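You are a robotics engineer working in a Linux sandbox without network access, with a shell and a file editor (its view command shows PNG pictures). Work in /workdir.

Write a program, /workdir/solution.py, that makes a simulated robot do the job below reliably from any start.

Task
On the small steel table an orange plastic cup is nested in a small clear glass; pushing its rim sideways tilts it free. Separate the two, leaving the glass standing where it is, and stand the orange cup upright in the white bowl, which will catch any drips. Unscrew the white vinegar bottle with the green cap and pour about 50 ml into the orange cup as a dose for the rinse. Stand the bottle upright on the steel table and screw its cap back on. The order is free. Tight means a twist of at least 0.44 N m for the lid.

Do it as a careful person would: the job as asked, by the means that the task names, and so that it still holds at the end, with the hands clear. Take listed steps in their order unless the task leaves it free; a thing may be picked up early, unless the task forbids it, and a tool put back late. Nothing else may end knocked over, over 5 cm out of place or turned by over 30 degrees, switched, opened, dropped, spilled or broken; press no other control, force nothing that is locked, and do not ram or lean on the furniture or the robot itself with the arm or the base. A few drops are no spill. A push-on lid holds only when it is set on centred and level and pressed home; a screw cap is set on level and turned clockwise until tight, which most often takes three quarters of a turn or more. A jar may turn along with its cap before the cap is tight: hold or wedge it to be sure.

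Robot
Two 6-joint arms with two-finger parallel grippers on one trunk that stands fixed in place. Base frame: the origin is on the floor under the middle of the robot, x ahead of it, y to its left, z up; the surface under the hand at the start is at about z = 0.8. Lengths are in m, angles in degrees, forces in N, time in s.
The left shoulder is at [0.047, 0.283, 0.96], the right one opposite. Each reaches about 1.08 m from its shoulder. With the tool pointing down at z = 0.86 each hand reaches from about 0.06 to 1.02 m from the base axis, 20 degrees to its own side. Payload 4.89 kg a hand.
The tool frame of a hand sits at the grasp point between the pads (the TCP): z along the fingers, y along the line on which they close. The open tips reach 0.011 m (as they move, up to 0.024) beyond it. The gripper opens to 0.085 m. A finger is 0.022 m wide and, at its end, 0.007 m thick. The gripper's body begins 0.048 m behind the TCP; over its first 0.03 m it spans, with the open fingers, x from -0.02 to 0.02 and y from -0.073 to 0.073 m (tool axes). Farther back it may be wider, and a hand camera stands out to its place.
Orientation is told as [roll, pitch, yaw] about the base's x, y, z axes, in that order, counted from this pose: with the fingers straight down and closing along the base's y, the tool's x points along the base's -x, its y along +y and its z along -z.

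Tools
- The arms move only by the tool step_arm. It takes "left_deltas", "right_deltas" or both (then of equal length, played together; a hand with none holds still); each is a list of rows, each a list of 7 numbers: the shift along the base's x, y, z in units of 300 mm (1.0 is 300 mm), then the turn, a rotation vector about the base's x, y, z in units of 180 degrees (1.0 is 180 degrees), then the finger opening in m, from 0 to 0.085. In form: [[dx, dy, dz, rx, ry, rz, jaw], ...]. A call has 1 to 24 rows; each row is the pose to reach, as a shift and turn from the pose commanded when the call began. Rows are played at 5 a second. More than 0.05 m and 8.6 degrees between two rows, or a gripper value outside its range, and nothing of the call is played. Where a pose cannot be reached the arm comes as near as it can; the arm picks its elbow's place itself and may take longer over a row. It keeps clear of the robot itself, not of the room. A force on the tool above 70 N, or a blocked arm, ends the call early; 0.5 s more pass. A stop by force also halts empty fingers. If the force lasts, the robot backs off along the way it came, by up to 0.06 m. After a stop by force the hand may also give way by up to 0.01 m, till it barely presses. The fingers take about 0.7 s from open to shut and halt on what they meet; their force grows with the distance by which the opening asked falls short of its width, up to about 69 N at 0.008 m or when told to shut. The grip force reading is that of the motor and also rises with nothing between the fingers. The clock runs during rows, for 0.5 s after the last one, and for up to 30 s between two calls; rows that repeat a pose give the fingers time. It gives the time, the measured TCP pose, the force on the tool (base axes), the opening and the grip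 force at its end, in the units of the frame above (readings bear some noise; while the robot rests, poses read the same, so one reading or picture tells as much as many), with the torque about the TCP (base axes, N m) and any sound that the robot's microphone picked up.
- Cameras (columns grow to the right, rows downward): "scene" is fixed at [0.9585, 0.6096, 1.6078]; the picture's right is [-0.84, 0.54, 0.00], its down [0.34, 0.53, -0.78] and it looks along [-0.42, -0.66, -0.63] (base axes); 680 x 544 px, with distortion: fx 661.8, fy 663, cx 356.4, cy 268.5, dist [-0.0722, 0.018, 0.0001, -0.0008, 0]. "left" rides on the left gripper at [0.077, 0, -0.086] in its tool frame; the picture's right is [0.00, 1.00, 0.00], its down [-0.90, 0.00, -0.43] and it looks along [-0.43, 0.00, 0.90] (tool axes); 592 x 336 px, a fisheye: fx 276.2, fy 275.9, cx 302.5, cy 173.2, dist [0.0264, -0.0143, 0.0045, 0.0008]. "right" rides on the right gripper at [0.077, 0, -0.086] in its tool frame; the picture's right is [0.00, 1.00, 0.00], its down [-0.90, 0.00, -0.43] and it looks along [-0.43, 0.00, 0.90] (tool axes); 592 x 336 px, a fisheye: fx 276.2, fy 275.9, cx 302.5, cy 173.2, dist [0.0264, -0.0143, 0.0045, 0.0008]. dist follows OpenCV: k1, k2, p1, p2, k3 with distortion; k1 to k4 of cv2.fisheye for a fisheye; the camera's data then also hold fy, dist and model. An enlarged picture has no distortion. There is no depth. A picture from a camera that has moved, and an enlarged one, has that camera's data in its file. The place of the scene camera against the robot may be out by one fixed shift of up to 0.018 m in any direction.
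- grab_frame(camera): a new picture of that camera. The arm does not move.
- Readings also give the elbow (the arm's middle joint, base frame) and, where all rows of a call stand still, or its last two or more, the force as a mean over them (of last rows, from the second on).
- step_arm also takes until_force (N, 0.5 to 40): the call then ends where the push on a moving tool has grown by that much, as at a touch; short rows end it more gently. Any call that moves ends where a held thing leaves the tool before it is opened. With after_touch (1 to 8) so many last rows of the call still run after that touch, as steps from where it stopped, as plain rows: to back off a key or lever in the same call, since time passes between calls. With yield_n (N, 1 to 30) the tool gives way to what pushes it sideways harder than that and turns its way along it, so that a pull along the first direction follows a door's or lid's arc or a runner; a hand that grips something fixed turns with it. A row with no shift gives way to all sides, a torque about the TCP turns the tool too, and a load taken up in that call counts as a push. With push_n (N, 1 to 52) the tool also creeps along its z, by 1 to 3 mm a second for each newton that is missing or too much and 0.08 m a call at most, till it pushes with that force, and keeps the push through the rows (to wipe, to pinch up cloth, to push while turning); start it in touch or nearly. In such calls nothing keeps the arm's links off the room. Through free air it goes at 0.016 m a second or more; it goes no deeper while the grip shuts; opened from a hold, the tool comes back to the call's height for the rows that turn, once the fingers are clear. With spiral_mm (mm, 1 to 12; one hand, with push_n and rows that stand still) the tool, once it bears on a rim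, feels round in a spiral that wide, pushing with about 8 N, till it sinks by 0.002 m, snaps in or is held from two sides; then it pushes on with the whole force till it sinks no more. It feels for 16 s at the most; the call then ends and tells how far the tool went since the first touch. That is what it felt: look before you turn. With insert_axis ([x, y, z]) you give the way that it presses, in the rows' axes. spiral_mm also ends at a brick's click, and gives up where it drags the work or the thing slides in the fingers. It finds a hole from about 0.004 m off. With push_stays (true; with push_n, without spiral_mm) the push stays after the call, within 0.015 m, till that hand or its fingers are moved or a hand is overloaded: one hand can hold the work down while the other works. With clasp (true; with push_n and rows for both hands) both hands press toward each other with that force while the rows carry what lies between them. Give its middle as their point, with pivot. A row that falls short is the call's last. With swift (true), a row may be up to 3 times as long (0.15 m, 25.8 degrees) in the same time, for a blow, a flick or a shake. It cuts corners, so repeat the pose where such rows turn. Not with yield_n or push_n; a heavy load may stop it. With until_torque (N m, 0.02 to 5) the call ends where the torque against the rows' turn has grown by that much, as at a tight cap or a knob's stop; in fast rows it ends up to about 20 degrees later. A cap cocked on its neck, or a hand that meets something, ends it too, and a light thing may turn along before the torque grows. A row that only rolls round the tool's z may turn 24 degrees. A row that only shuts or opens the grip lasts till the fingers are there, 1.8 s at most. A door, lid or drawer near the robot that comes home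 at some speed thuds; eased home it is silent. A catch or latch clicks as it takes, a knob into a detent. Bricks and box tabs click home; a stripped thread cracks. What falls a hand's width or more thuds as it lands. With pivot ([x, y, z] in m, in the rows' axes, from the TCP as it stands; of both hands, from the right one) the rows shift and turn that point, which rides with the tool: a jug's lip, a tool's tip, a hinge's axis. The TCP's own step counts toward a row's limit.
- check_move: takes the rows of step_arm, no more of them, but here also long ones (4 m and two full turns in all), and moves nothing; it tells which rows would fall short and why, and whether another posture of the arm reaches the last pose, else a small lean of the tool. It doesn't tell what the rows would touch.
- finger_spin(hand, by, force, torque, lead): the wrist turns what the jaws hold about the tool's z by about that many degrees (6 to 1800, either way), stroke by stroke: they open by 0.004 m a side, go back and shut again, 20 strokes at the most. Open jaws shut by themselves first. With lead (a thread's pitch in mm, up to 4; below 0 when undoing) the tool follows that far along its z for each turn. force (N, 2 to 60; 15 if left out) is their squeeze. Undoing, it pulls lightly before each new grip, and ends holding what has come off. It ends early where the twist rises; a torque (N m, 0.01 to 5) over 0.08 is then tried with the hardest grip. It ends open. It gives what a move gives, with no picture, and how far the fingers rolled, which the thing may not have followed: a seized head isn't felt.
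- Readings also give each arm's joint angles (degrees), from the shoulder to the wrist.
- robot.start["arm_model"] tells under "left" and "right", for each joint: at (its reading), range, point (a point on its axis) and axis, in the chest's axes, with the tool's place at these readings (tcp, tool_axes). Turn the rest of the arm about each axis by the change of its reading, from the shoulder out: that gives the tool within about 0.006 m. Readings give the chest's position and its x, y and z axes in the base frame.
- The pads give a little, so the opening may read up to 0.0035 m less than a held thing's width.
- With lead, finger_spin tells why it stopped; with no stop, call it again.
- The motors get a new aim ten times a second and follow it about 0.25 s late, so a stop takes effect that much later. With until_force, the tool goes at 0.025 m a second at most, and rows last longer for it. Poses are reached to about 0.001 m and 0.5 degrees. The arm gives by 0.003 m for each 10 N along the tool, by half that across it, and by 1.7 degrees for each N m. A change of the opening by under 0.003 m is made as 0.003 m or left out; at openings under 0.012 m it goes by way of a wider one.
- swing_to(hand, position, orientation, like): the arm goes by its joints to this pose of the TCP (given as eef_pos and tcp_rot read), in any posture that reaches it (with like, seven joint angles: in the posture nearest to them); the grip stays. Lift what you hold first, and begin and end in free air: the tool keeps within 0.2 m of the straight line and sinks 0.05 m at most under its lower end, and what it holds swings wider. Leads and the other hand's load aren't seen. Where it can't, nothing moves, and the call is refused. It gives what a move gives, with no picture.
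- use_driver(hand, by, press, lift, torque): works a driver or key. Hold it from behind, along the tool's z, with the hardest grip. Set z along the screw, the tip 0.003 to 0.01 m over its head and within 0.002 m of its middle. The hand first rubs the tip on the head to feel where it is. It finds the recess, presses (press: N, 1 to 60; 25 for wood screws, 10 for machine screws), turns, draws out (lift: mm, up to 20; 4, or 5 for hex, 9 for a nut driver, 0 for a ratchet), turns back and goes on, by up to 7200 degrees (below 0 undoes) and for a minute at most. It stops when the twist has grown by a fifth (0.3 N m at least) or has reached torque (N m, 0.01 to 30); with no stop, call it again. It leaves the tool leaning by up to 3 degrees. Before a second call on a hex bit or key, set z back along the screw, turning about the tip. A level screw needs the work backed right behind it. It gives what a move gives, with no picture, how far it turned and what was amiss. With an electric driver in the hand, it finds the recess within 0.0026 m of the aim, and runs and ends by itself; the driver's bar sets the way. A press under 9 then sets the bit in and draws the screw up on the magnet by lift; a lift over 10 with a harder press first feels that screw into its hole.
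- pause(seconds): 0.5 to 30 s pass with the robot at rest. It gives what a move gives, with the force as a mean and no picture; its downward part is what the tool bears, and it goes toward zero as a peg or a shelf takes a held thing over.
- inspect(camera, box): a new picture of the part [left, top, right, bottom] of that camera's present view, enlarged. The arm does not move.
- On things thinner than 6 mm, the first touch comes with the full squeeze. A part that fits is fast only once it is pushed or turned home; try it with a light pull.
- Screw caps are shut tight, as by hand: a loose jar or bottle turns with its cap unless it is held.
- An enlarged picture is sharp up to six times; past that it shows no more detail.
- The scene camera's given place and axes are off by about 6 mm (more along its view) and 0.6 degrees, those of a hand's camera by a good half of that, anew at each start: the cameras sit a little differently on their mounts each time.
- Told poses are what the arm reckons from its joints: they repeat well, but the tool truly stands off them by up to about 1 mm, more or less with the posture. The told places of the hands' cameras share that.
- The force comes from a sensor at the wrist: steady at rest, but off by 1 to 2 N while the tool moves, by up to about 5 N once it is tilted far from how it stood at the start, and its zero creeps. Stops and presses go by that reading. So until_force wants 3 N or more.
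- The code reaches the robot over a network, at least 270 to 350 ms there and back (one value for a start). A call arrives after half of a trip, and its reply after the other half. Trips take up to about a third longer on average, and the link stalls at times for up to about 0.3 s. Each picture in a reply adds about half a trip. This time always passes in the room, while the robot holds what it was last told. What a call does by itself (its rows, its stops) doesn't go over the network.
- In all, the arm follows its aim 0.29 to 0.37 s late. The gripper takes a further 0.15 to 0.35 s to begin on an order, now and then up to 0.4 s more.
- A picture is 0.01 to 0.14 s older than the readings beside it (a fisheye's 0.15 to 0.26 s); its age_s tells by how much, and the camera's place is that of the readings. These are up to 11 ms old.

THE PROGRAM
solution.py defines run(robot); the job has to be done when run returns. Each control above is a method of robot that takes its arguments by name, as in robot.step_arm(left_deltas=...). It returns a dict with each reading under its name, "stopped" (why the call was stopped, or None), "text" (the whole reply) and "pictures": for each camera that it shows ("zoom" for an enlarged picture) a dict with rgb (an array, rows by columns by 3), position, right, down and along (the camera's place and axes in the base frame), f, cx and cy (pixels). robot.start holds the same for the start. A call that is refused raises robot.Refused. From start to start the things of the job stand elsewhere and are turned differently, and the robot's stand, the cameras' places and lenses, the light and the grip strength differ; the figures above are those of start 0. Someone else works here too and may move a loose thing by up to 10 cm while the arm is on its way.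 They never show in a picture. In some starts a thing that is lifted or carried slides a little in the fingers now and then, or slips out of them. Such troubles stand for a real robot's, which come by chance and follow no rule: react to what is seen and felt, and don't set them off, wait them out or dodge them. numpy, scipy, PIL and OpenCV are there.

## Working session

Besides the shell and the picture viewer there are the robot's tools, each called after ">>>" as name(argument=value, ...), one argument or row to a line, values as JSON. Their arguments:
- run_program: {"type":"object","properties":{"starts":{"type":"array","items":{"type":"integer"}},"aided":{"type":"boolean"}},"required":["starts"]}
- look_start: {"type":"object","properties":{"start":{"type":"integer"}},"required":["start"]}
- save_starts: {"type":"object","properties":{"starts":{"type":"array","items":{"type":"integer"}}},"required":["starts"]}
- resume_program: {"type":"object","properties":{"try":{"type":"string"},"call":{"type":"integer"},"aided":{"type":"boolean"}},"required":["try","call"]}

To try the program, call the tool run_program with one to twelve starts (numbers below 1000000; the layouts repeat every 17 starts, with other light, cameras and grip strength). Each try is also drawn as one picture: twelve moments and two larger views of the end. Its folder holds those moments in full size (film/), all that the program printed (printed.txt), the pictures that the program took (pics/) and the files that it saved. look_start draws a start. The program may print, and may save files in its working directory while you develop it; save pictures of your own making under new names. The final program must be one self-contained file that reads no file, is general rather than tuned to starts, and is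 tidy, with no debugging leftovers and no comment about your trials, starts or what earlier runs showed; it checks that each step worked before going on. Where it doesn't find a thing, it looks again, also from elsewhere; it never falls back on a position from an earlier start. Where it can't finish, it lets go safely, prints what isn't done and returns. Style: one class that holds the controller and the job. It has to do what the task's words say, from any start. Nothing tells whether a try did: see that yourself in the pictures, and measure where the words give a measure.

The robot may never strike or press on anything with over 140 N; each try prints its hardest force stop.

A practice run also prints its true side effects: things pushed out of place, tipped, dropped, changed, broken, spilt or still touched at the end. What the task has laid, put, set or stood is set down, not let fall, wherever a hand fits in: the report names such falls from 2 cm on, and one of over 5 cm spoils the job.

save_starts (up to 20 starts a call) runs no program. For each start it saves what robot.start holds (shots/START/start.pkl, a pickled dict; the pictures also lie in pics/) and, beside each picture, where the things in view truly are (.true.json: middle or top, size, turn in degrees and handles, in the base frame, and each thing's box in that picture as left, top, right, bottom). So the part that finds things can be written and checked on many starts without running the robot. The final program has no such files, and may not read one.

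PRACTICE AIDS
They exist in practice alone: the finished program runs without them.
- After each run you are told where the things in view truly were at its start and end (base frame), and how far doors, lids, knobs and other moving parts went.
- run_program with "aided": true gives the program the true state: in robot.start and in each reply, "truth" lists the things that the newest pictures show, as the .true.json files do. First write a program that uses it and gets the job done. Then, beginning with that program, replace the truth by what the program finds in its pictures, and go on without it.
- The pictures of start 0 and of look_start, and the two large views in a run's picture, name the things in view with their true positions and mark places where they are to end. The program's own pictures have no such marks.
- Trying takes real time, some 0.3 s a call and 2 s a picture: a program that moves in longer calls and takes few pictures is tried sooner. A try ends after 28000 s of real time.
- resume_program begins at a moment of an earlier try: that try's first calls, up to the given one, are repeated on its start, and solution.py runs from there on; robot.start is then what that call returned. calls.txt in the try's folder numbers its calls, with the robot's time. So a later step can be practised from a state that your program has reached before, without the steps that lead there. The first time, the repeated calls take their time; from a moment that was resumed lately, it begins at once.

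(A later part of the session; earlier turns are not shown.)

```bash
cd /workdir && for s in 0 1 2 3 5 6 7 8; do echo == $s; grep 'hold\|!!\|heard: [^N]' runs/016_start$s/printed.txt | sed 's/ r[0-9]*\] */] /; s/hold //' | awk '{$1=$1};1' | cut -c1-190; done; tail -5 runs/016_start0/calls.txt
```

```text
== 0
[34 64] cup False w 0.0612 [-0.1 -0.7 -2.6] [-0.003 -0.002 -1. ] tilt 0.0 err [ 0.4 -1.3 0. ] true tilt 0 true in tool [ 1. 0.2 32.4]
[38 72] cup True w 0.0607 [-0.1 -0.7 -2.6] [-0.003 -0.002 -1. ] tilt 0.3 err [ 0.1 -1. -0.9] true tilt 1 true in tool [ 0.6 0.1 31.5]
[42 77] cup True w 0.0596 [-0.7 -0.7 -2.1] [-0.003 -0.002 -1. ] tilt 0.2 err [ 0.4 -0.9 -0.8] true tilt 1 true in tool [ 0.3 -0.3 32.1]
[45 84] cup False w 0.0596 [-0.7 -0.7 -2.1] [-0.003 -0.002 -1. ] tilt 0.2 err [-0.3 -1. -1.5] true tilt 1 true in tool [-0.1 0.2 31.4]
[69 157] cap True w 0.0352 [ 0. -0. 12.] [-0.003 0.003 -1. ] tilt 0.0 err [-0.4 -0.3 -0.2] true tilt 0 true in tool [ 0.4 -0.3 11.8]
[70 157] bottle True w 0.0651 [-109.8 0.2 9.4] [ 0.996 0.002 -0.085] tilt 0.0 err [ 0. -0.7 0. ] true tilt 0 true in tool [-6.2 -0.3 0.7]
[72 165] stop: stopped in row 8 (right hand): the held thing left the tool; the commanded pose is now the measured one | heard: thud
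== 1
[34 64] cup True w 0.0611 [-0.5 -0.3 -2.2] [-0.002 -0.002 -1. ] tilt 0.0 err [ 0.7 -0.1 0. ] true tilt 0 true in tool [ 0.3 -0.5 32.8]
[38 72] cup True w 0.0611 [ 1.3 -0.3 -3. ] [-0.002 -0.002 -1. ] tilt 0.4 err [-1.1 0.6 0.5] true tilt 0 true in tool [ 0.1 -0.2 32.5]
[42 76] cup True w 0.0611 [-0.2 -0.3 -2.2] [-0.002 -0.002 -1. ] tilt 0.1 err [ 0.6 -0.1 0.1] true tilt 0 true in tool [ 0.4 -0.6 32.9]
[45 84] cup True w 0.0611 [-0.1 -0.3 -2.3] [-0.002 -0.002 -1. ] tilt 0.1 err [-0.2 -0.2 0. ] true tilt 0 true in tool [-0.1 -0. 32.7]
[67 150] cap True w 0.0347 [ 0. -0. 12.] [-0.002 0.002 -1. ] tilt 0.1 err [ 0.3 0.6 -0.4] true tilt 0 true in tool [-0.5 0.3 11.6]
[68 150] bottle True w 0.0648 [-109.6 0.3 10.1] [ 0.996 0.001 -0.089] tilt 0.3 err [0.5 0.8 0. ] true tilt 0 true in tool [-6. 0.7 1.7]
[73 162] bottle True w 0.0648 [-109.3 0.3 10.7] [ 0.995 0.001 -0.096] tilt 0.7 err [0.5 0.7 0.3] true tilt 0 true in tool [-6. 0.7 1.5]
[75 167] bottle True w 0.0648 [-109.4 0.3 11.1] [ 0.995 0.001 -0.1 ] tilt 0.9 err [ 0.4 1.3 -0.2] true tilt 0 true in tool [-5.7 0.2 2. ]
[79 177] bottle True w 0.0648 [-109.4 0.3 12.1] [ 0.994 0.001 -0.111] tilt 43.9 err [0.8 1.2 0.7] true tilt 44 true in tool [-6.2 0.3 2. ]
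== 2
[35 69] cup True w 0.0612 [-0.2 -0.9 -2.1] [ 0.002 -0.002 -1. ] tilt 0.0 err [-0.1 -0.7 0. ] true tilt 0 true in tool [ 0.2 -0.2 32.9]
[39 77] cup True w 0.0612 [ 0.9 -0.9 -2.8] [ 0.002 -0.002 -1. ] tilt 0.1 err [-1.3 -0.2 0.4] true tilt 0 true in tool [ 0.1 0.3 32.6]
[43 82] cup True w 0.0612 [-0. -0.9 -1.9] [ 0.002 -0.002 -1. ] tilt 0.0 err [-0.8 -0.7 -0.7] true tilt 0 true in tool [ 0.2 0.3 32.4]
[46 89] cup True w 0.0612 [-1.1 -0.9 -1. ] [ 0.002 -0.002 -1. ] tilt 0.1 err [ 0.4 -1.6 -0.8] true tilt 0 true in tool [ 0.5 -0.4 33.2]
[71 166] cap True w 0.0351 [-0. 0. 12.] [ 0.002 -0.002 -1. ] tilt 0.0 err [ 0.2 -0.6 0.1] true tilt 0 true in tool [-0.2 -0.6 12.1]
[72 166] bottle True w 0.0641 [-109.4 0.7 10.6] [ 0.996 0.001 -0.091] tilt 0.0 err [-1.4 0.3 0. ] true tilt 0 true in tool [-5.7 -0. 2.4]
[77 178] bottle True w 0.0641 [-109.4 0.7 11.6] [ 0.995 0.001 -0.101] tilt 0.6 err [-1.4 0.6 0.2] true tilt 0 true in tool [-6. 0.2 2.5]
[79 183] bottle True w 0.0641 [-108.9 0.7 12. ] [ 0.994 0.001 -0.106] tilt 0.4 err [-0.6 -0.8 0.3] true tilt 1 true in tool [-5.7 -0.1 1.3]
[83 192] bottle True w 0.0641 [-109.2 0.7 11.6] [ 0.995 0.001 -0.101] tilt 44.1 err [-0.5 -0.4 0.1] true tilt 44 true in tool [-6. 0.5 1.5]
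== 3
[24 46] cup True w 0.0608 [-0.4 -0.1 -2.5] [-0.002 0.003 -1. ] tilt 0.0 err [ 1.1 -1.7 0. ] true tilt 0 true in tool [ 1.6 0.2 32.5]
[28 53] cup True w 0.0608 [-0.3 -0.1 -2.5] [-0.002 0.003 -1. ] tilt 0.3 err [ 1.7 -1.5 0.1] true tilt 1 true in tool [ 2. -0.3 32.6]
[32 58] cup True w 0.0608 [-0.6 -0.1 -1.9] [-0.002 0.003 -1. ] tilt 0.4 err [ 1.6 -0.9 -0.6] true tilt 0 true in tool [ 1.3 -0.2 32.5]
[35 66] cup True w 0.0608 [-1. -0.1 -1.4] [-0.002 0.003 -1. ] tilt 0.2 err [ 2.8 -1. -0.9] true tilt 0 true in tool [ 2. -0.8 32.6]
[61 143] cap True w 0.0353 [-0. 0. 12.] [ 0.002 0. -1. ] tilt 0.0 err [ 0.7 0.1 -0.1] true tilt 1 true in tool [-0.7 -0. 11.9]
[62 143] bottle True w 0.0648 [-110.4 0.4 9.3] [ 0.996 0.009 -0.088] tilt 0.1 err [ 0.7 -1. -0.1] true tilt 0 true in tool [-6.8 0.4 -0.7]
[67 156] bottle True w 0.0648 [-110.2 0.4 9.2] [ 0.996 0.008 -0.087] tilt 0.0 err [-0.1 -0.7 0.2] true tilt 0 true in tool [-6.7 0.5 0.1]
[69 160] bottle True w 0.0648 [-110.1 0.4 9.7] [ 0.996 0.008 -0.093] tilt 0.6 err [ 0.6 -0.9 -0.4] true tilt 0 true in tool [-6.2 0.5 -0.8]
[73 170] bottle True w 0.0635 [-110. 0.4 13. ] [ 0.992 0.009 -0.128] tilt 43.8 err [ 1.4 -0.5 0.3] true tilt 44 true in tool [-7.5 0.7 -1.7]
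== 5
[24 46] cup True w 0.0612 [-0.5 0.4 -1.9] [-0.002 0.002 -1. ] tilt 0.0 err [0. 0.3 0. ] true tilt 0 true in tool [-0.4 0. 33.1]
[28 54] cup True w 0.0612 [ 1.1 0.4 -3.7] [-0.002 0.002 -1. ] tilt 0.1 err [-1.5 0.6 1.3] true tilt 0 true in tool [-0.4 -0.3 32.6]
[32 58] cup True w 0.0612 [ 0.3 0.4 -3. ] [-0.002 0.002 -1. ] tilt 0.1 err [-1.3 0. 0.9] true tilt 0 true in tool [-0.8 0. 32.9]
[35 66] cup True w 0.0612 [-1.7 0.4 -1.8] [-0.002 0.002 -1. ] tilt 0.2 err [ 1.1 0.8 -0.3] true tilt 0 true in tool [-0.3 -0.1 32.9]
[60 141] cap True w 0.0353 [ 0. -0. 12.] [-0.002 0.003 -1. ] tilt 0.0 err [0.4 0.3 0.5] true tilt 1 true in tool [-0.4 0.3 12.5]
[61 141] bottle True w 0.0637 [-109.8 -1.5 10.6] [ 0.996 0.003 -0.089] tilt 0.1 err [ 0.1 0.7 -0.1] true tilt 0 true in tool [-6.1 -0.6 1.8]
[66 152] bottle True w 0.0637 [-109.2 -1.5 12.4] [ 0.994 0.003 -0.11 ] tilt 1.2 err [-0.2 1.4 0.2] true tilt 0 true in tool [-5.9 -0.4 2.3]
[68 158] bottle True w 0.0637 [-108.9 -1.5 12.7] [ 0.994 0.003 -0.113] tilt 0.3 err [-0.7 0.9 0.7] true tilt 1 true in tool [-6.1 -0.7 2. ]
[73 169] bottle True w 0.0637 [-109.2 -1.5 12.8] [ 0.994 0.003 -0.113] tilt 44.0 err [-0.5 0.4 -0.4] true tilt 45 true in tool [-5.5 -0.8 1.4]
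== 6
[24 44] cup True w 0.0616 [ 1.3 0. -1.9] [ 0.003 0.003 -1. ] tilt 0.0 err [ 1.2 -0.7 0. ] true tilt 0 true in tool [ 2.4 0.6 33.1]
[28 51] cup True w 0.0616 [ 3. 0. -3.5] [ 0.003 0.003 -1. ] tilt 0.5 err [-1.2 -1. 1.3] true tilt 1 true in tool [ 1.7 0.9 32.8]
[32 57] cup True w 0.0616 [ 1.8 0. -2.7] [ 0.003 0.003 -1. ] tilt 0.2 err [0.9 0.2 0.7] true tilt 0 true in tool [ 2.6 -0. 33. ]
[35 64] cup True w 0.0616 [ 2.8 0. -4. ] [ 0.003 0.003 -1. ] tilt 0.2 err [-0.3 -0.2 1.8] true tilt 0 true in tool [ 2.2 0. 32.8]
[57 133] cap True w 0.0348 [-0. 0. 12.] [ 0.002 0. -1. ] tilt 0.0 err [0.5 0.3 0.3] true tilt 0 true in tool [-0.5 0.3 12.3]
[58 133] bottle True w 0.0644 [-109.4 -1.1 9.7] [ 0.996 0.001 -0.089] tilt 0.0 err [ 1.2 -0.3 0. ] true tilt 0 true in tool [-5.7 0. 1.2]
[63 145] bottle True w 0.0644 [-109.7 -1.1 9.2] [ 0.997 0.001 -0.083] tilt 0.3 err [ 1.3 -0.4 -0.3] true tilt 0 true in tool [-5.7 0.2 1.2]
[66 153] bottle True w 0.0644 [-109.7 -1.1 9.2] [ 0.997 0.001 -0.083] tilt 0.0 err [ 1. 0.1 -0.9] true tilt 0 true in tool [-5.1 -0.7 1.4]
[70 163] bottle True w 0.0644 [-109.5 -1.1 9.9] [ 0.996 0.001 -0.091] tilt 43.8 err [ 1. 0.1 -0.2] true tilt 44 true in tool [-5.6 -0.6 1.3]
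== 7
[24 46] cup True w 0.0612 [ 0.5 0.2 -2. ] [ 0.002 -0. -1. ] tilt 0.0 err [ 0.6 -0.6 0. ] true tilt 0 true in tool [ 1. 0.8 33. ]
[28 54] cup True w 0.0612 [ 1.1 0.2 -2.8] [ 0.002 -0. -1. ] tilt 0.2 err [-0.6 -1.1 0.3] true tilt 0 true in tool [ 0.4 1.2 32.5]
[32 59] cup True w 0.0612 [ 0.7 0.2 -2.1] [ 0.002 -0. -1. ] tilt 0.4 err [-0. -0.2 0.3] true tilt 0 true in tool [ 0.6 0.4 33.2]
[35 66] cup True w 0.0612 [-1.7 0.2 -1. ] [ 0.002 -0. -1. ] tilt 0.4 err [ 3.2 0.3 -1.1] true tilt 0 true in tool [ 1.4 0.7 32.9]
[60 142] cap True w 0.0352 [ 0.1 0. 12. ] [-0.005 -0.003 -1. ] tilt 0.0 err [ 0.7 -0.5 0.6] true tilt 1 true in tool [-0.7 -0.3 12.6]
[61 142] bottle True w 0.0651 [-109.6 -0.7 10.1] [ 0.996 -0.001 -0.089] tilt 0.0 err [ 0.3 1.2 -0. ] true tilt 0 true in tool [-6. 0.4 1.1]
[66 154] bottle True w 0.0651 [-109.3 -0.7 10. ] [ 0.996 -0.001 -0.089] tilt 0.1 err [ 0.3 0.7 -0. ] true tilt 0 true in tool [-5.7 -0.1 0.8]
[68 159] bottle True w 0.0651 [-109.6 -0.7 8.9] [ 0.997 -0.001 -0.076] tilt 0.9 err [0.7 0.8 0.5] true tilt 0 true in tool [-6.5 0.1 0.5]
[73 170] bottle True w 0.0651 [-101.5 -0.7 24.1] [ 0.968 -0.001 -0.251] tilt 41.6 err [-0.3 4.4 3.2] true tilt 44 true in tool [-5.6 0.4 0.6]
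== 8
[35 66] cup True w 0.0605 [-0.1 -1.1 -2.8] [ 0.003 -0.002 -1. ] tilt 0.0 err [ 0.4 -1.4 0. ] true tilt 0 true in tool [ 1. -0.4 32.2]
[39 74] cup True w 0.0605 [ 1.2 -1.1 -3.7] [ 0.003 -0.002 -1. ] tilt 0.1 err [-1. -0.5 0.6] true tilt 0 true in tool [ 0.7 0. 31.9]
[43 79] cup True w 0.0605 [-1.8 -1.1 -2.3] [ 0.003 -0.002 -1. ] tilt 0.2 err [ 0.2 -2.9 -0.4] true tilt 0 true in tool [ 0.6 0.3 32.3]
[46 86] cup True w 0.0605 [ 0.7 -1.1 -3.3] [ 0.003 -0.002 -1. ] tilt 0.1 err [-0.4 -0.4 0.8] true tilt 0 true in tool [ 0.7 -0.5 32.5]
[70 158] cap True w 0.0355 [ 0.1 0. 12. ] [-0.005 -0.003 -1. ] tilt 0.1 err [-0.2 0.4 0.3] true tilt 0 true in tool [ 0.3 0.4 12.3]
[71 158] bottle True w 0.0640 [-109.8 -2.7 10. ] [ 0.996 0.005 -0.087] tilt 0.3 err [ 1.5 1.8 -0.1] true tilt 0 true in tool [-6.1 0. 1.8]
[76 170] bottle True w 0.0637 [-109.8 -2.7 10.1] [ 0.996 0.005 -0.088] tilt 0.3 err [ 2.3 1.2 -0.4] true tilt 0 true in tool [-5.8 0.4 0.8]
[78 175] bottle True w 0.0637 [-109.4 -2.7 10.2] [ 0.996 0.005 -0.09 ] tilt 0.6 err [1.3 1.7 0.4] true tilt 0 true in tool [-6.2 -0.1 1.3]
[82 184] bottle True w 0.0637 [-109.8 -2.7 9.1] [ 0.997 0.005 -0.077] tilt 44.0 err [1.4 1.8 1.7] true tilt 44 true in tool [-5.7 0.6 1.7]
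68 156.6 s step_arm
69 156.9 s inspect
70 157.5 s inspect
71 162.6 s step_arm
72 165.0 s step_arm
```

View /workdir/runs/016_start0/film.png

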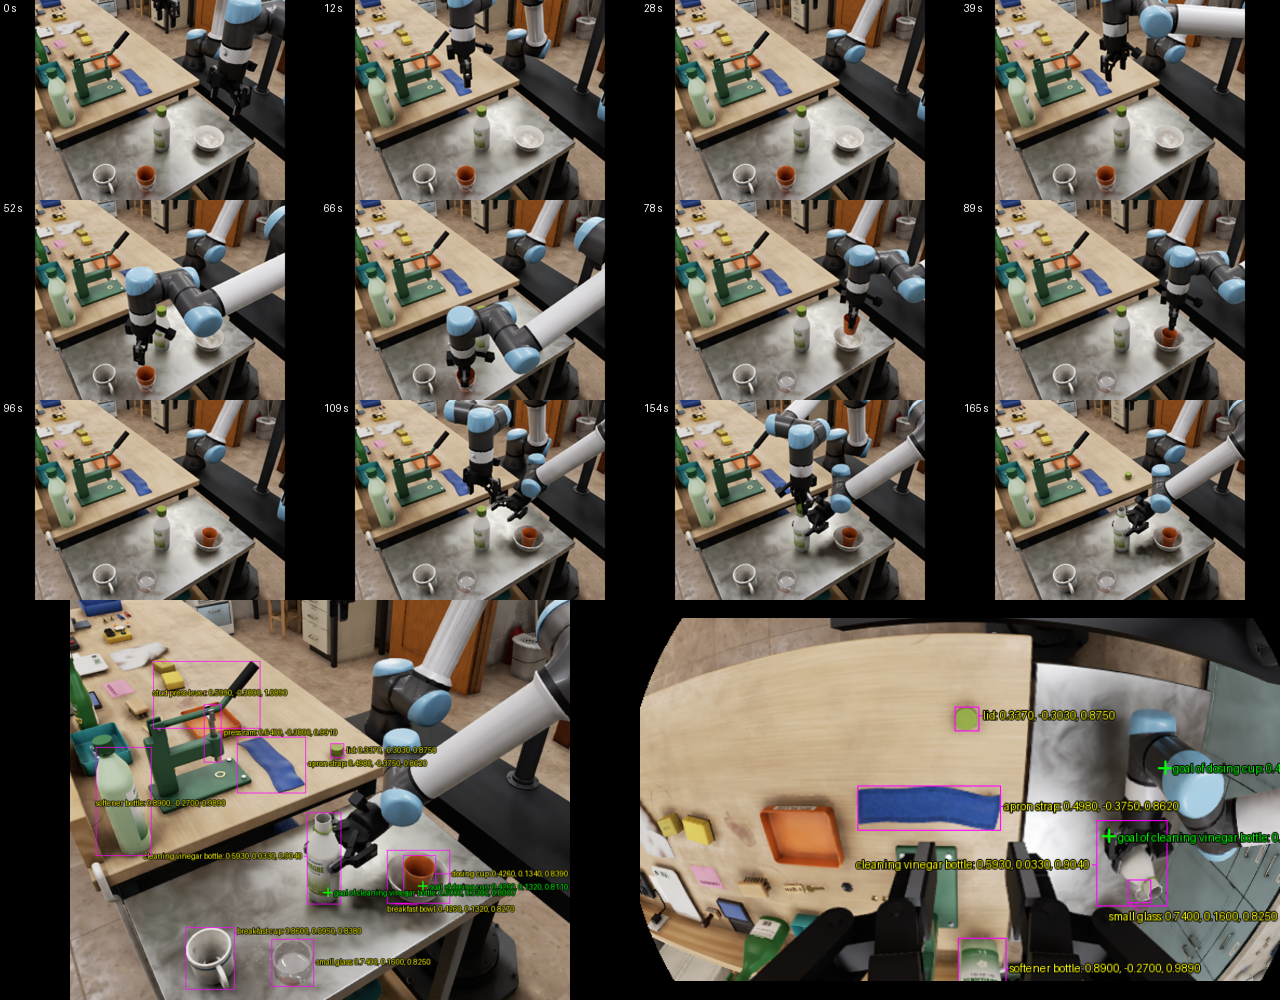

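```bash
cd /workdir && wc -l dev/p*.py && cat dev/p0_head.py dev/p1_vision.py
```

```text
   66 dev/p0_head.py
  210 dev/p1_vision.py
  266 dev/p2_arm.py
  428 dev/p3_ctl.py
  509 dev/p4_job.py
   75 dev/p9_log.py
   12 dev/prof.py
 1566 total
"""Dose about 50 ml of vinegar into the orange cup, which is stood in the white bowl, and cap the bottle again.

Lengths are in m and angles in degrees, in the robot's base frame. A pose is a pair (position, rotation matrix).
"""
import itertools

import cv2
import numpy as np
from scipy.optimize import least_squares
from scipy.spatial.transform import Rotation

UP = np.array([0.0, 0.0, 1.0])
TOOL_DOWN = np.diag([-1.0, 1.0, -1.0])
MIRROR = np.diag([1.0, -1.0, 1.0])
HANDS = ('left', 'right')
OTHER = dict(left='right', right='left')
OPEN = 0.085
ABOVE_FINGERS = [106, 0, 486, 240]    # this part of a hand camera's view, enlarged, is better exposed than the whole

STAND_CUP = 'stand the orange cup in the bowl'
POUR = 'pour the dose'
CLOSE_BOTTLE = 'stand the bottle up and screw its cap tight'

TABLE_Z = 0.8
TABLE_HALF = np.array([0.34, 0.19])

# Round things are stacks of rings: (height over the thing's reference point, radius).
CUP = ((0.0, 0.0313), (-0.070, 0.0235))                            # from the middle of the rim
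CAP = ((0.011, 0.0178), (0.0098, 0.018), (-0.011, 0.018))          # from the middle of the cap
COLLAR = ((0.0008, 0.0179), (-0.0008, 0.0179))                     # the green ring that stays on the neck
CAP_ON_BOTTLE = CAP + ((-0.0152, 0.0179),)
CUP_HEIGHT = 0.070
NESTED_RIM_Z = TABLE_Z + 0.078
STOOD_RIM_Z = TABLE_Z + 0.074
BOWL_RIM = (TABLE_Z + 0.053, 0.063)
CUP_RADIUS = 0.0305
MUG_RIM = (TABLE_Z + 0.075, 0.0355)
CAP_Z = TABLE_Z + 0.200
SEATED_CAP_Z = TABLE_Z + 0.204
GRIP_HEIGHT = 0.110
COLLAR_HEIGHT = 0.185
MOUTH_HEIGHT = 0.208
MOUTH_RADIUS = 0.014


def unit(v):
    return v / np.linalg.norm(v)


def heading(azimuth):
    a = np.radians(azimuth)
    return np.array([np.cos(a), np.sin(a), 0.0])


def turn(axis, angle):
    return Rotation.from_rotvec(unit(np.asarray(axis, float)) * np.radians(angle)).as_matrix()


def at_height(p, z):
    return np.array([p[0], p[1], z])


def apart(a, b):
    """Distance of two places, seen from above."""
    return float(np.hypot(a[0] - b[0], a[1] - b[1]))


# ---------------------------------------------------------------- pictures

def project(view, points):
    """Pixels of base-frame points in a picture; points behind the camera land far outside it."""
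    x, y, z = np.moveaxis((points - view['position']) @ view['axes'], -1, 0)
    k = view.get('dist')
    if view.get('model') == 'fisheye':
        r = np.maximum(np.hypot(x, y), 1e-9)
        a = np.minimum(np.arctan2(r, z), 1.5)
        scale = a * (1 + k[0] * a ** 2 + k[1] * a ** 4 + k[2] * a ** 6 + k[3] * a ** 8) / r
        u, v = x * scale, y * scale
    else:
        u, v = x / np.maximum(z, 1e-6), y / np.maximum(z, 1e-6)
        if view.get('model') == 'radial':
            r2 = np.minimum(u * u + v * v, 2.0)
            scale = 1 + k[0] * r2 + k[1] * r2 ** 2 + k[4] * r2 ** 3
            u, v = (u * scale + 2 * k[2] * u * v + k[3] * (r2 + 2 * u * u),
                    v * scale + k[2] * (r2 + 2 * v * v) + 2 * k[3] * u * v)
    return np.stack([view['cx'] + view['f'] * u, view['cy'] + view.get('fy', view['f']) * v], -1)


def sight_line(view, pixel):
    """Unit direction in which a pixel looks."""
    lens = np.array([[view['f'], 0, view['cx']], [0, view.get('fy', view['f']), view['cy']], [0, 0, 1]])
    spot = np.array([[pixel]], float)
    if view.get('model') == 'fisheye':
        flat = cv2.fisheye.undistortPoints(spot, lens, np.asarray(view['dist'], float))
    else:
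        flat = cv2.undistortPoints(spot, lens, np.asarray(view.get('dist', np.zeros(5)), float))
    return unit(view['axes'] @ np.append(flat[0, 0], 1.0))


def onto_level(view, point, z):
    """Where the line from the camera through a point meets the height z."""
    way = point - view['position']
    return view['position'] + way * (z - view['position'][2]) / way[2]


def corrected(view, error):
    """The picture with its camera's told place and axes put right by (shift, turn) in the camera's axes."""
    position, axes = view['told']
    return dict(view, position=position + axes @ error[:3], axes=axes @ Rotation.from_rotvec(error[3:]).as_matrix())


def resample(view, image, points):
    """Values of an image at a grid of base-frame points, and which of them lie in the picture."""
    uv = np.clip(project(view, points), -1e4, 1e4).astype(np.float32)
    rows, columns = image.shape[:2]
    inside = (uv[..., 0] > 1) & (uv[..., 0] < columns - 2) & (uv[..., 1] > 1) & (uv[..., 1] < rows - 2)
    return cv2.remap(image, uv[..., 0], uv[..., 1], cv2.INTER_LINEAR, borderMode=cv2.BORDER_REPLICATE), inside


def level_grid(centre, half, step, z):
    x, y = (c + np.arange(-round(h / step), round(h / step) + 1) * step for c, h in zip(centre[:2], half))
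    return np.stack([*np.meshgrid(x, y, indexing='ij'), np.full((len(x), len(y)), z)], -1)


def colour_mask(view, colour):
    smooth = cv2.GaussianBlur(view['rgb'], (0, 0), 0.7 if 'model' in view else 1.2)
    hue, saturation, value = cv2.split(cv2.cvtColor(smooth, cv2.COLOR_RGB2HSV))
    if colour == 'orange':
        mask = ((hue < 14) | (hue > 175)) & (saturation > 140) | (hue < 27) & (saturation > 150)
        return (mask & (value > 35)).astype(np.uint8)
    return ((hue > 28) & (hue < 54) & (saturation > 80) & (value > 24)).astype(np.uint8)


def blobs(view, colour, least=25, thinnest=1):
    """Outlines of the patches of one colour, as arrays of pixels."""
    brush = cv2.getStructuringElement(cv2.MORPH_ELLIPSE, (thinnest, thinnest))
    mask = cv2.morphologyEx(colour_mask(view, colour), cv2.MORPH_OPEN, brush)
    outlines, _ = cv2.findContours(mask, cv2.RETR_EXTERNAL, cv2.CHAIN_APPROX_NONE)
    return [outline[:, 0] for outline in outlines if cv2.contourArea(outline) >= least]


def ring_points(rings, centre, axis=UP, count=48):
    first = unit(np.cross(axis, [0.6, 0.8, 0.0] if abs(axis[2]) > 0.5 else UP))
    angles = np.linspace(0, 2 * np.pi, count, endpoint=False)[:, None]
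    circle = np.cos(angles) * first + np.sin(angles) * np.cross(axis, first)
    return np.concatenate([centre + height * axis + radius * circle for height, radius in rings])


def fit_outline(view, outline, rings, centre, axis=UP, hinge=None):
    """Fit the silhouette of a round thing to the outline of a patch.

    The thing's place is free, and so is its turn about hinge if that is given. Returns its reference point,
    its axis and the share of its silhouette that the outline bears out.
    """
    rows, columns = view['rgb'].shape[:2]
    hull = cv2.convexHull(outline)
    outline = outline[::max(1, len(outline) // 400)]
    edge = np.array([p for p in outline.astype(float)
                     if cv2.pointPolygonTest(hull, (p[0], p[1]), True) < 2.5
                     and 1 < p[0] < columns - 2 and 1 < p[1] < rows - 2])
    if len(edge) < 12:
        return centre, axis, 0.0
    angles = np.linspace(0, 2 * np.pi, 120, endpoint=False)
    normals = np.stack([np.cos(angles), np.sin(angles)])
    reach = edge @ normals + 0.5
    pixel = np.linalg.norm(centre - view['position']) / view['f']

    def placed(x):
        return centre + x[:3] * 0.01, axis if hinge is None else turn(hinge, x[3] * 10) @ axis

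    def gaps(x):
        return reach - (project(view, ring_points(rings, *placed(x))) @ normals).max(0)

    def misfit(x):
        return np.append(gaps(x).max(1), x * 0.002 / pixel * 0.05)

    x = np.zeros(3 if hinge is None else 4)
    fine = max(0.0003 / pixel, 0.6)
    for scale in (8 * fine, 3 * fine, fine):
        x = least_squares(misfit, x, loss='cauchy', f_scale=scale, diff_step=None, max_nfev=25).x
    borne = (np.abs(gaps(x).max(0)) < 2 * fine).mean()
    return (*placed(x), float(borne))


def collar_middle(view, outline):
    """Middle of the collar, seen from the side: the lines of sight to its two ends tell where and how far it is."""
    a, b = (sight_line(view, (end, outline[np.abs(outline[:, 0] - end) <= 3, 1].mean()))
            for end in (outline[:, 0].min() - 0.5, outline[:, 0].max() + 0.5))
    return view['position'] + unit(a + b) * 2 * COLLAR[0][1] / np.linalg.norm(a - b)


def find_coloured(view, colour, rings, z, accept):
    """The best upright match of a coloured round thing whose reference point is at the height z, or None.

    accept(place) tells where the thing may be. Gives its place, and its place as told by its size alone.
    """
    best = None
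    middle = np.mean([height for height, _ in rings])
    girth = 2 * max(radius for _, radius in rings)
    for outline in blobs(view, colour):
        spot, size = cv2.minEnclosingCircle(outline)
        way = sight_line(view, spot)
        if way[2] > -0.1:
            continue
        guess = onto_level(view, view['position'] + way, z + middle) - middle * UP
        distance = np.linalg.norm(guess - view['position'])
        if not (0.5 < 2 * size * distance / view['f'] / girth < 2.4 and accept(guess)):
            continue
        free, _, borne = fit_outline(view, outline, rings, guess)
        place = onto_level(view, free + middle * UP, z + middle) - middle * UP
        off_size = np.linalg.norm(place - free) / distance
        score = borne - 2 * off_size
        if borne > 0.45 and off_size < 0.16 and accept(place) and (best is None or score > best['score']):
            best = dict(place=place, free=free, score=score, view=view)
    return best


def rim_scores(view, grid, radius, orange=True):
    """For each point of a level grid, how well the picture shows a round edge of that radius about it.

    The edges of orange things count only with orange.
    """
    step = grid[1, 0, 0] - grid[0, 0, 0]
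    per_step = step * view['f'] / np.linalg.norm(grid.mean((0, 1)) - view['position'])
    grey = cv2.cvtColor(view['rgb'], cv2.COLOR_RGB2GRAY).astype(np.float32)
    flat, inside = resample(view, cv2.GaussianBlur(grey, (0, 0), max(0.5, 0.5 * per_step)), grid)
    along_x, along_y = cv2.Scharr(flat, cv2.CV_32F, 0, 1) / 32, cv2.Scharr(flat, cv2.CV_32F, 1, 0) / 32
    weight = inside / (along_x ** 2 + along_y ** 2 + 3.0 ** 2)
    if not orange:
        weight *= cv2.dilate(resample(view, colour_mask(view, 'orange'), grid)[0], np.ones((7, 7))) == 0
    span = int(radius / step) + 4
    x, y = np.mgrid[-span:span + 1, -span:span + 1] * step
    band = np.exp(-0.5 * ((np.hypot(x, y) - radius) / max(0.7 * step, 0.001)) ** 2)
    band /= band.sum()
    twice = 2 * np.arctan2(y, x)
    parts = (((along_x ** 2 - along_y ** 2) * weight, np.cos(twice)), (2 * along_x * along_y * weight, np.sin(twice)))
    return sum(cv2.filter2D(field.astype(np.float32), -1, (band * wave).astype(np.float32),
                            borderType=cv2.BORDER_CONSTANT) for field, wave in parts)


def mouth_scores(view, grid, radius):
    """For each point of a level grid, how far it looks like the middle of the cup's mouth: orange, with none beyond."""
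    step = grid[1, 0, 0] - grid[0, 0, 0]
    flat, inside = resample(view, colour_mask(view, 'orange').astype(np.float32), grid)
    span = int((radius + 0.012) / step)
    x, y = np.mgrid[-span:span + 1, -span:span + 1] * step

    def share(part):
        return cv2.filter2D(flat * inside, -1, (part / part.sum()).astype(np.float32), borderType=cv2.BORDER_CONSTANT)

    within = share(np.hypot(x, y) < radius - 0.003)
    away = unit((peak(within, grid)[0] - view['position'])[:2])
    beyond = (np.abs(np.hypot(x, y) - radius - 0.007) < 0.005) & (x * away[0] + y * away[1] > 0.4 * radius)
    return within - share(beyond)


def peak(scores, grid):
    index = np.unravel_index(np.argmax(scores), scores.shape)
    return grid[index].copy(), float(scores[index])


def find_table(views):
    """Middle of the steel top: the rectangle of its size that is colourless inside and coloured or dark outside."""
    step = 0.005
    grid = level_grid((0.6, 0.0), (0.65, 0.6), step, TABLE_Z)
    steel = 0.0
    for view in views:
        rgb, inside = resample(view, view['rgb'].astype(np.float32), grid)
        top, low = rgb.max(-1), rgb.min(-1)
        steel = steel + inside * np.where(top > 50, np.clip((0.2 - (top - low) / (top + 1)) / 0.08, -1, 1), -0.3)
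    beyond = np.abs(level_grid((0, 0), TABLE_HALF + 0.04, step, 0)[..., :2]) - TABLE_HALF
    outside = beyond.max(-1)
    kernel = np.where(outside > 0, -1.0, np.where(outside > -0.04, 1.0, 0.2))
    scores = cv2.filter2D(steel.astype(np.float32), -1, kernel.astype(np.float32), borderType=cv2.BORDER_CONSTANT)
    return peak(scores, grid)[0]
```

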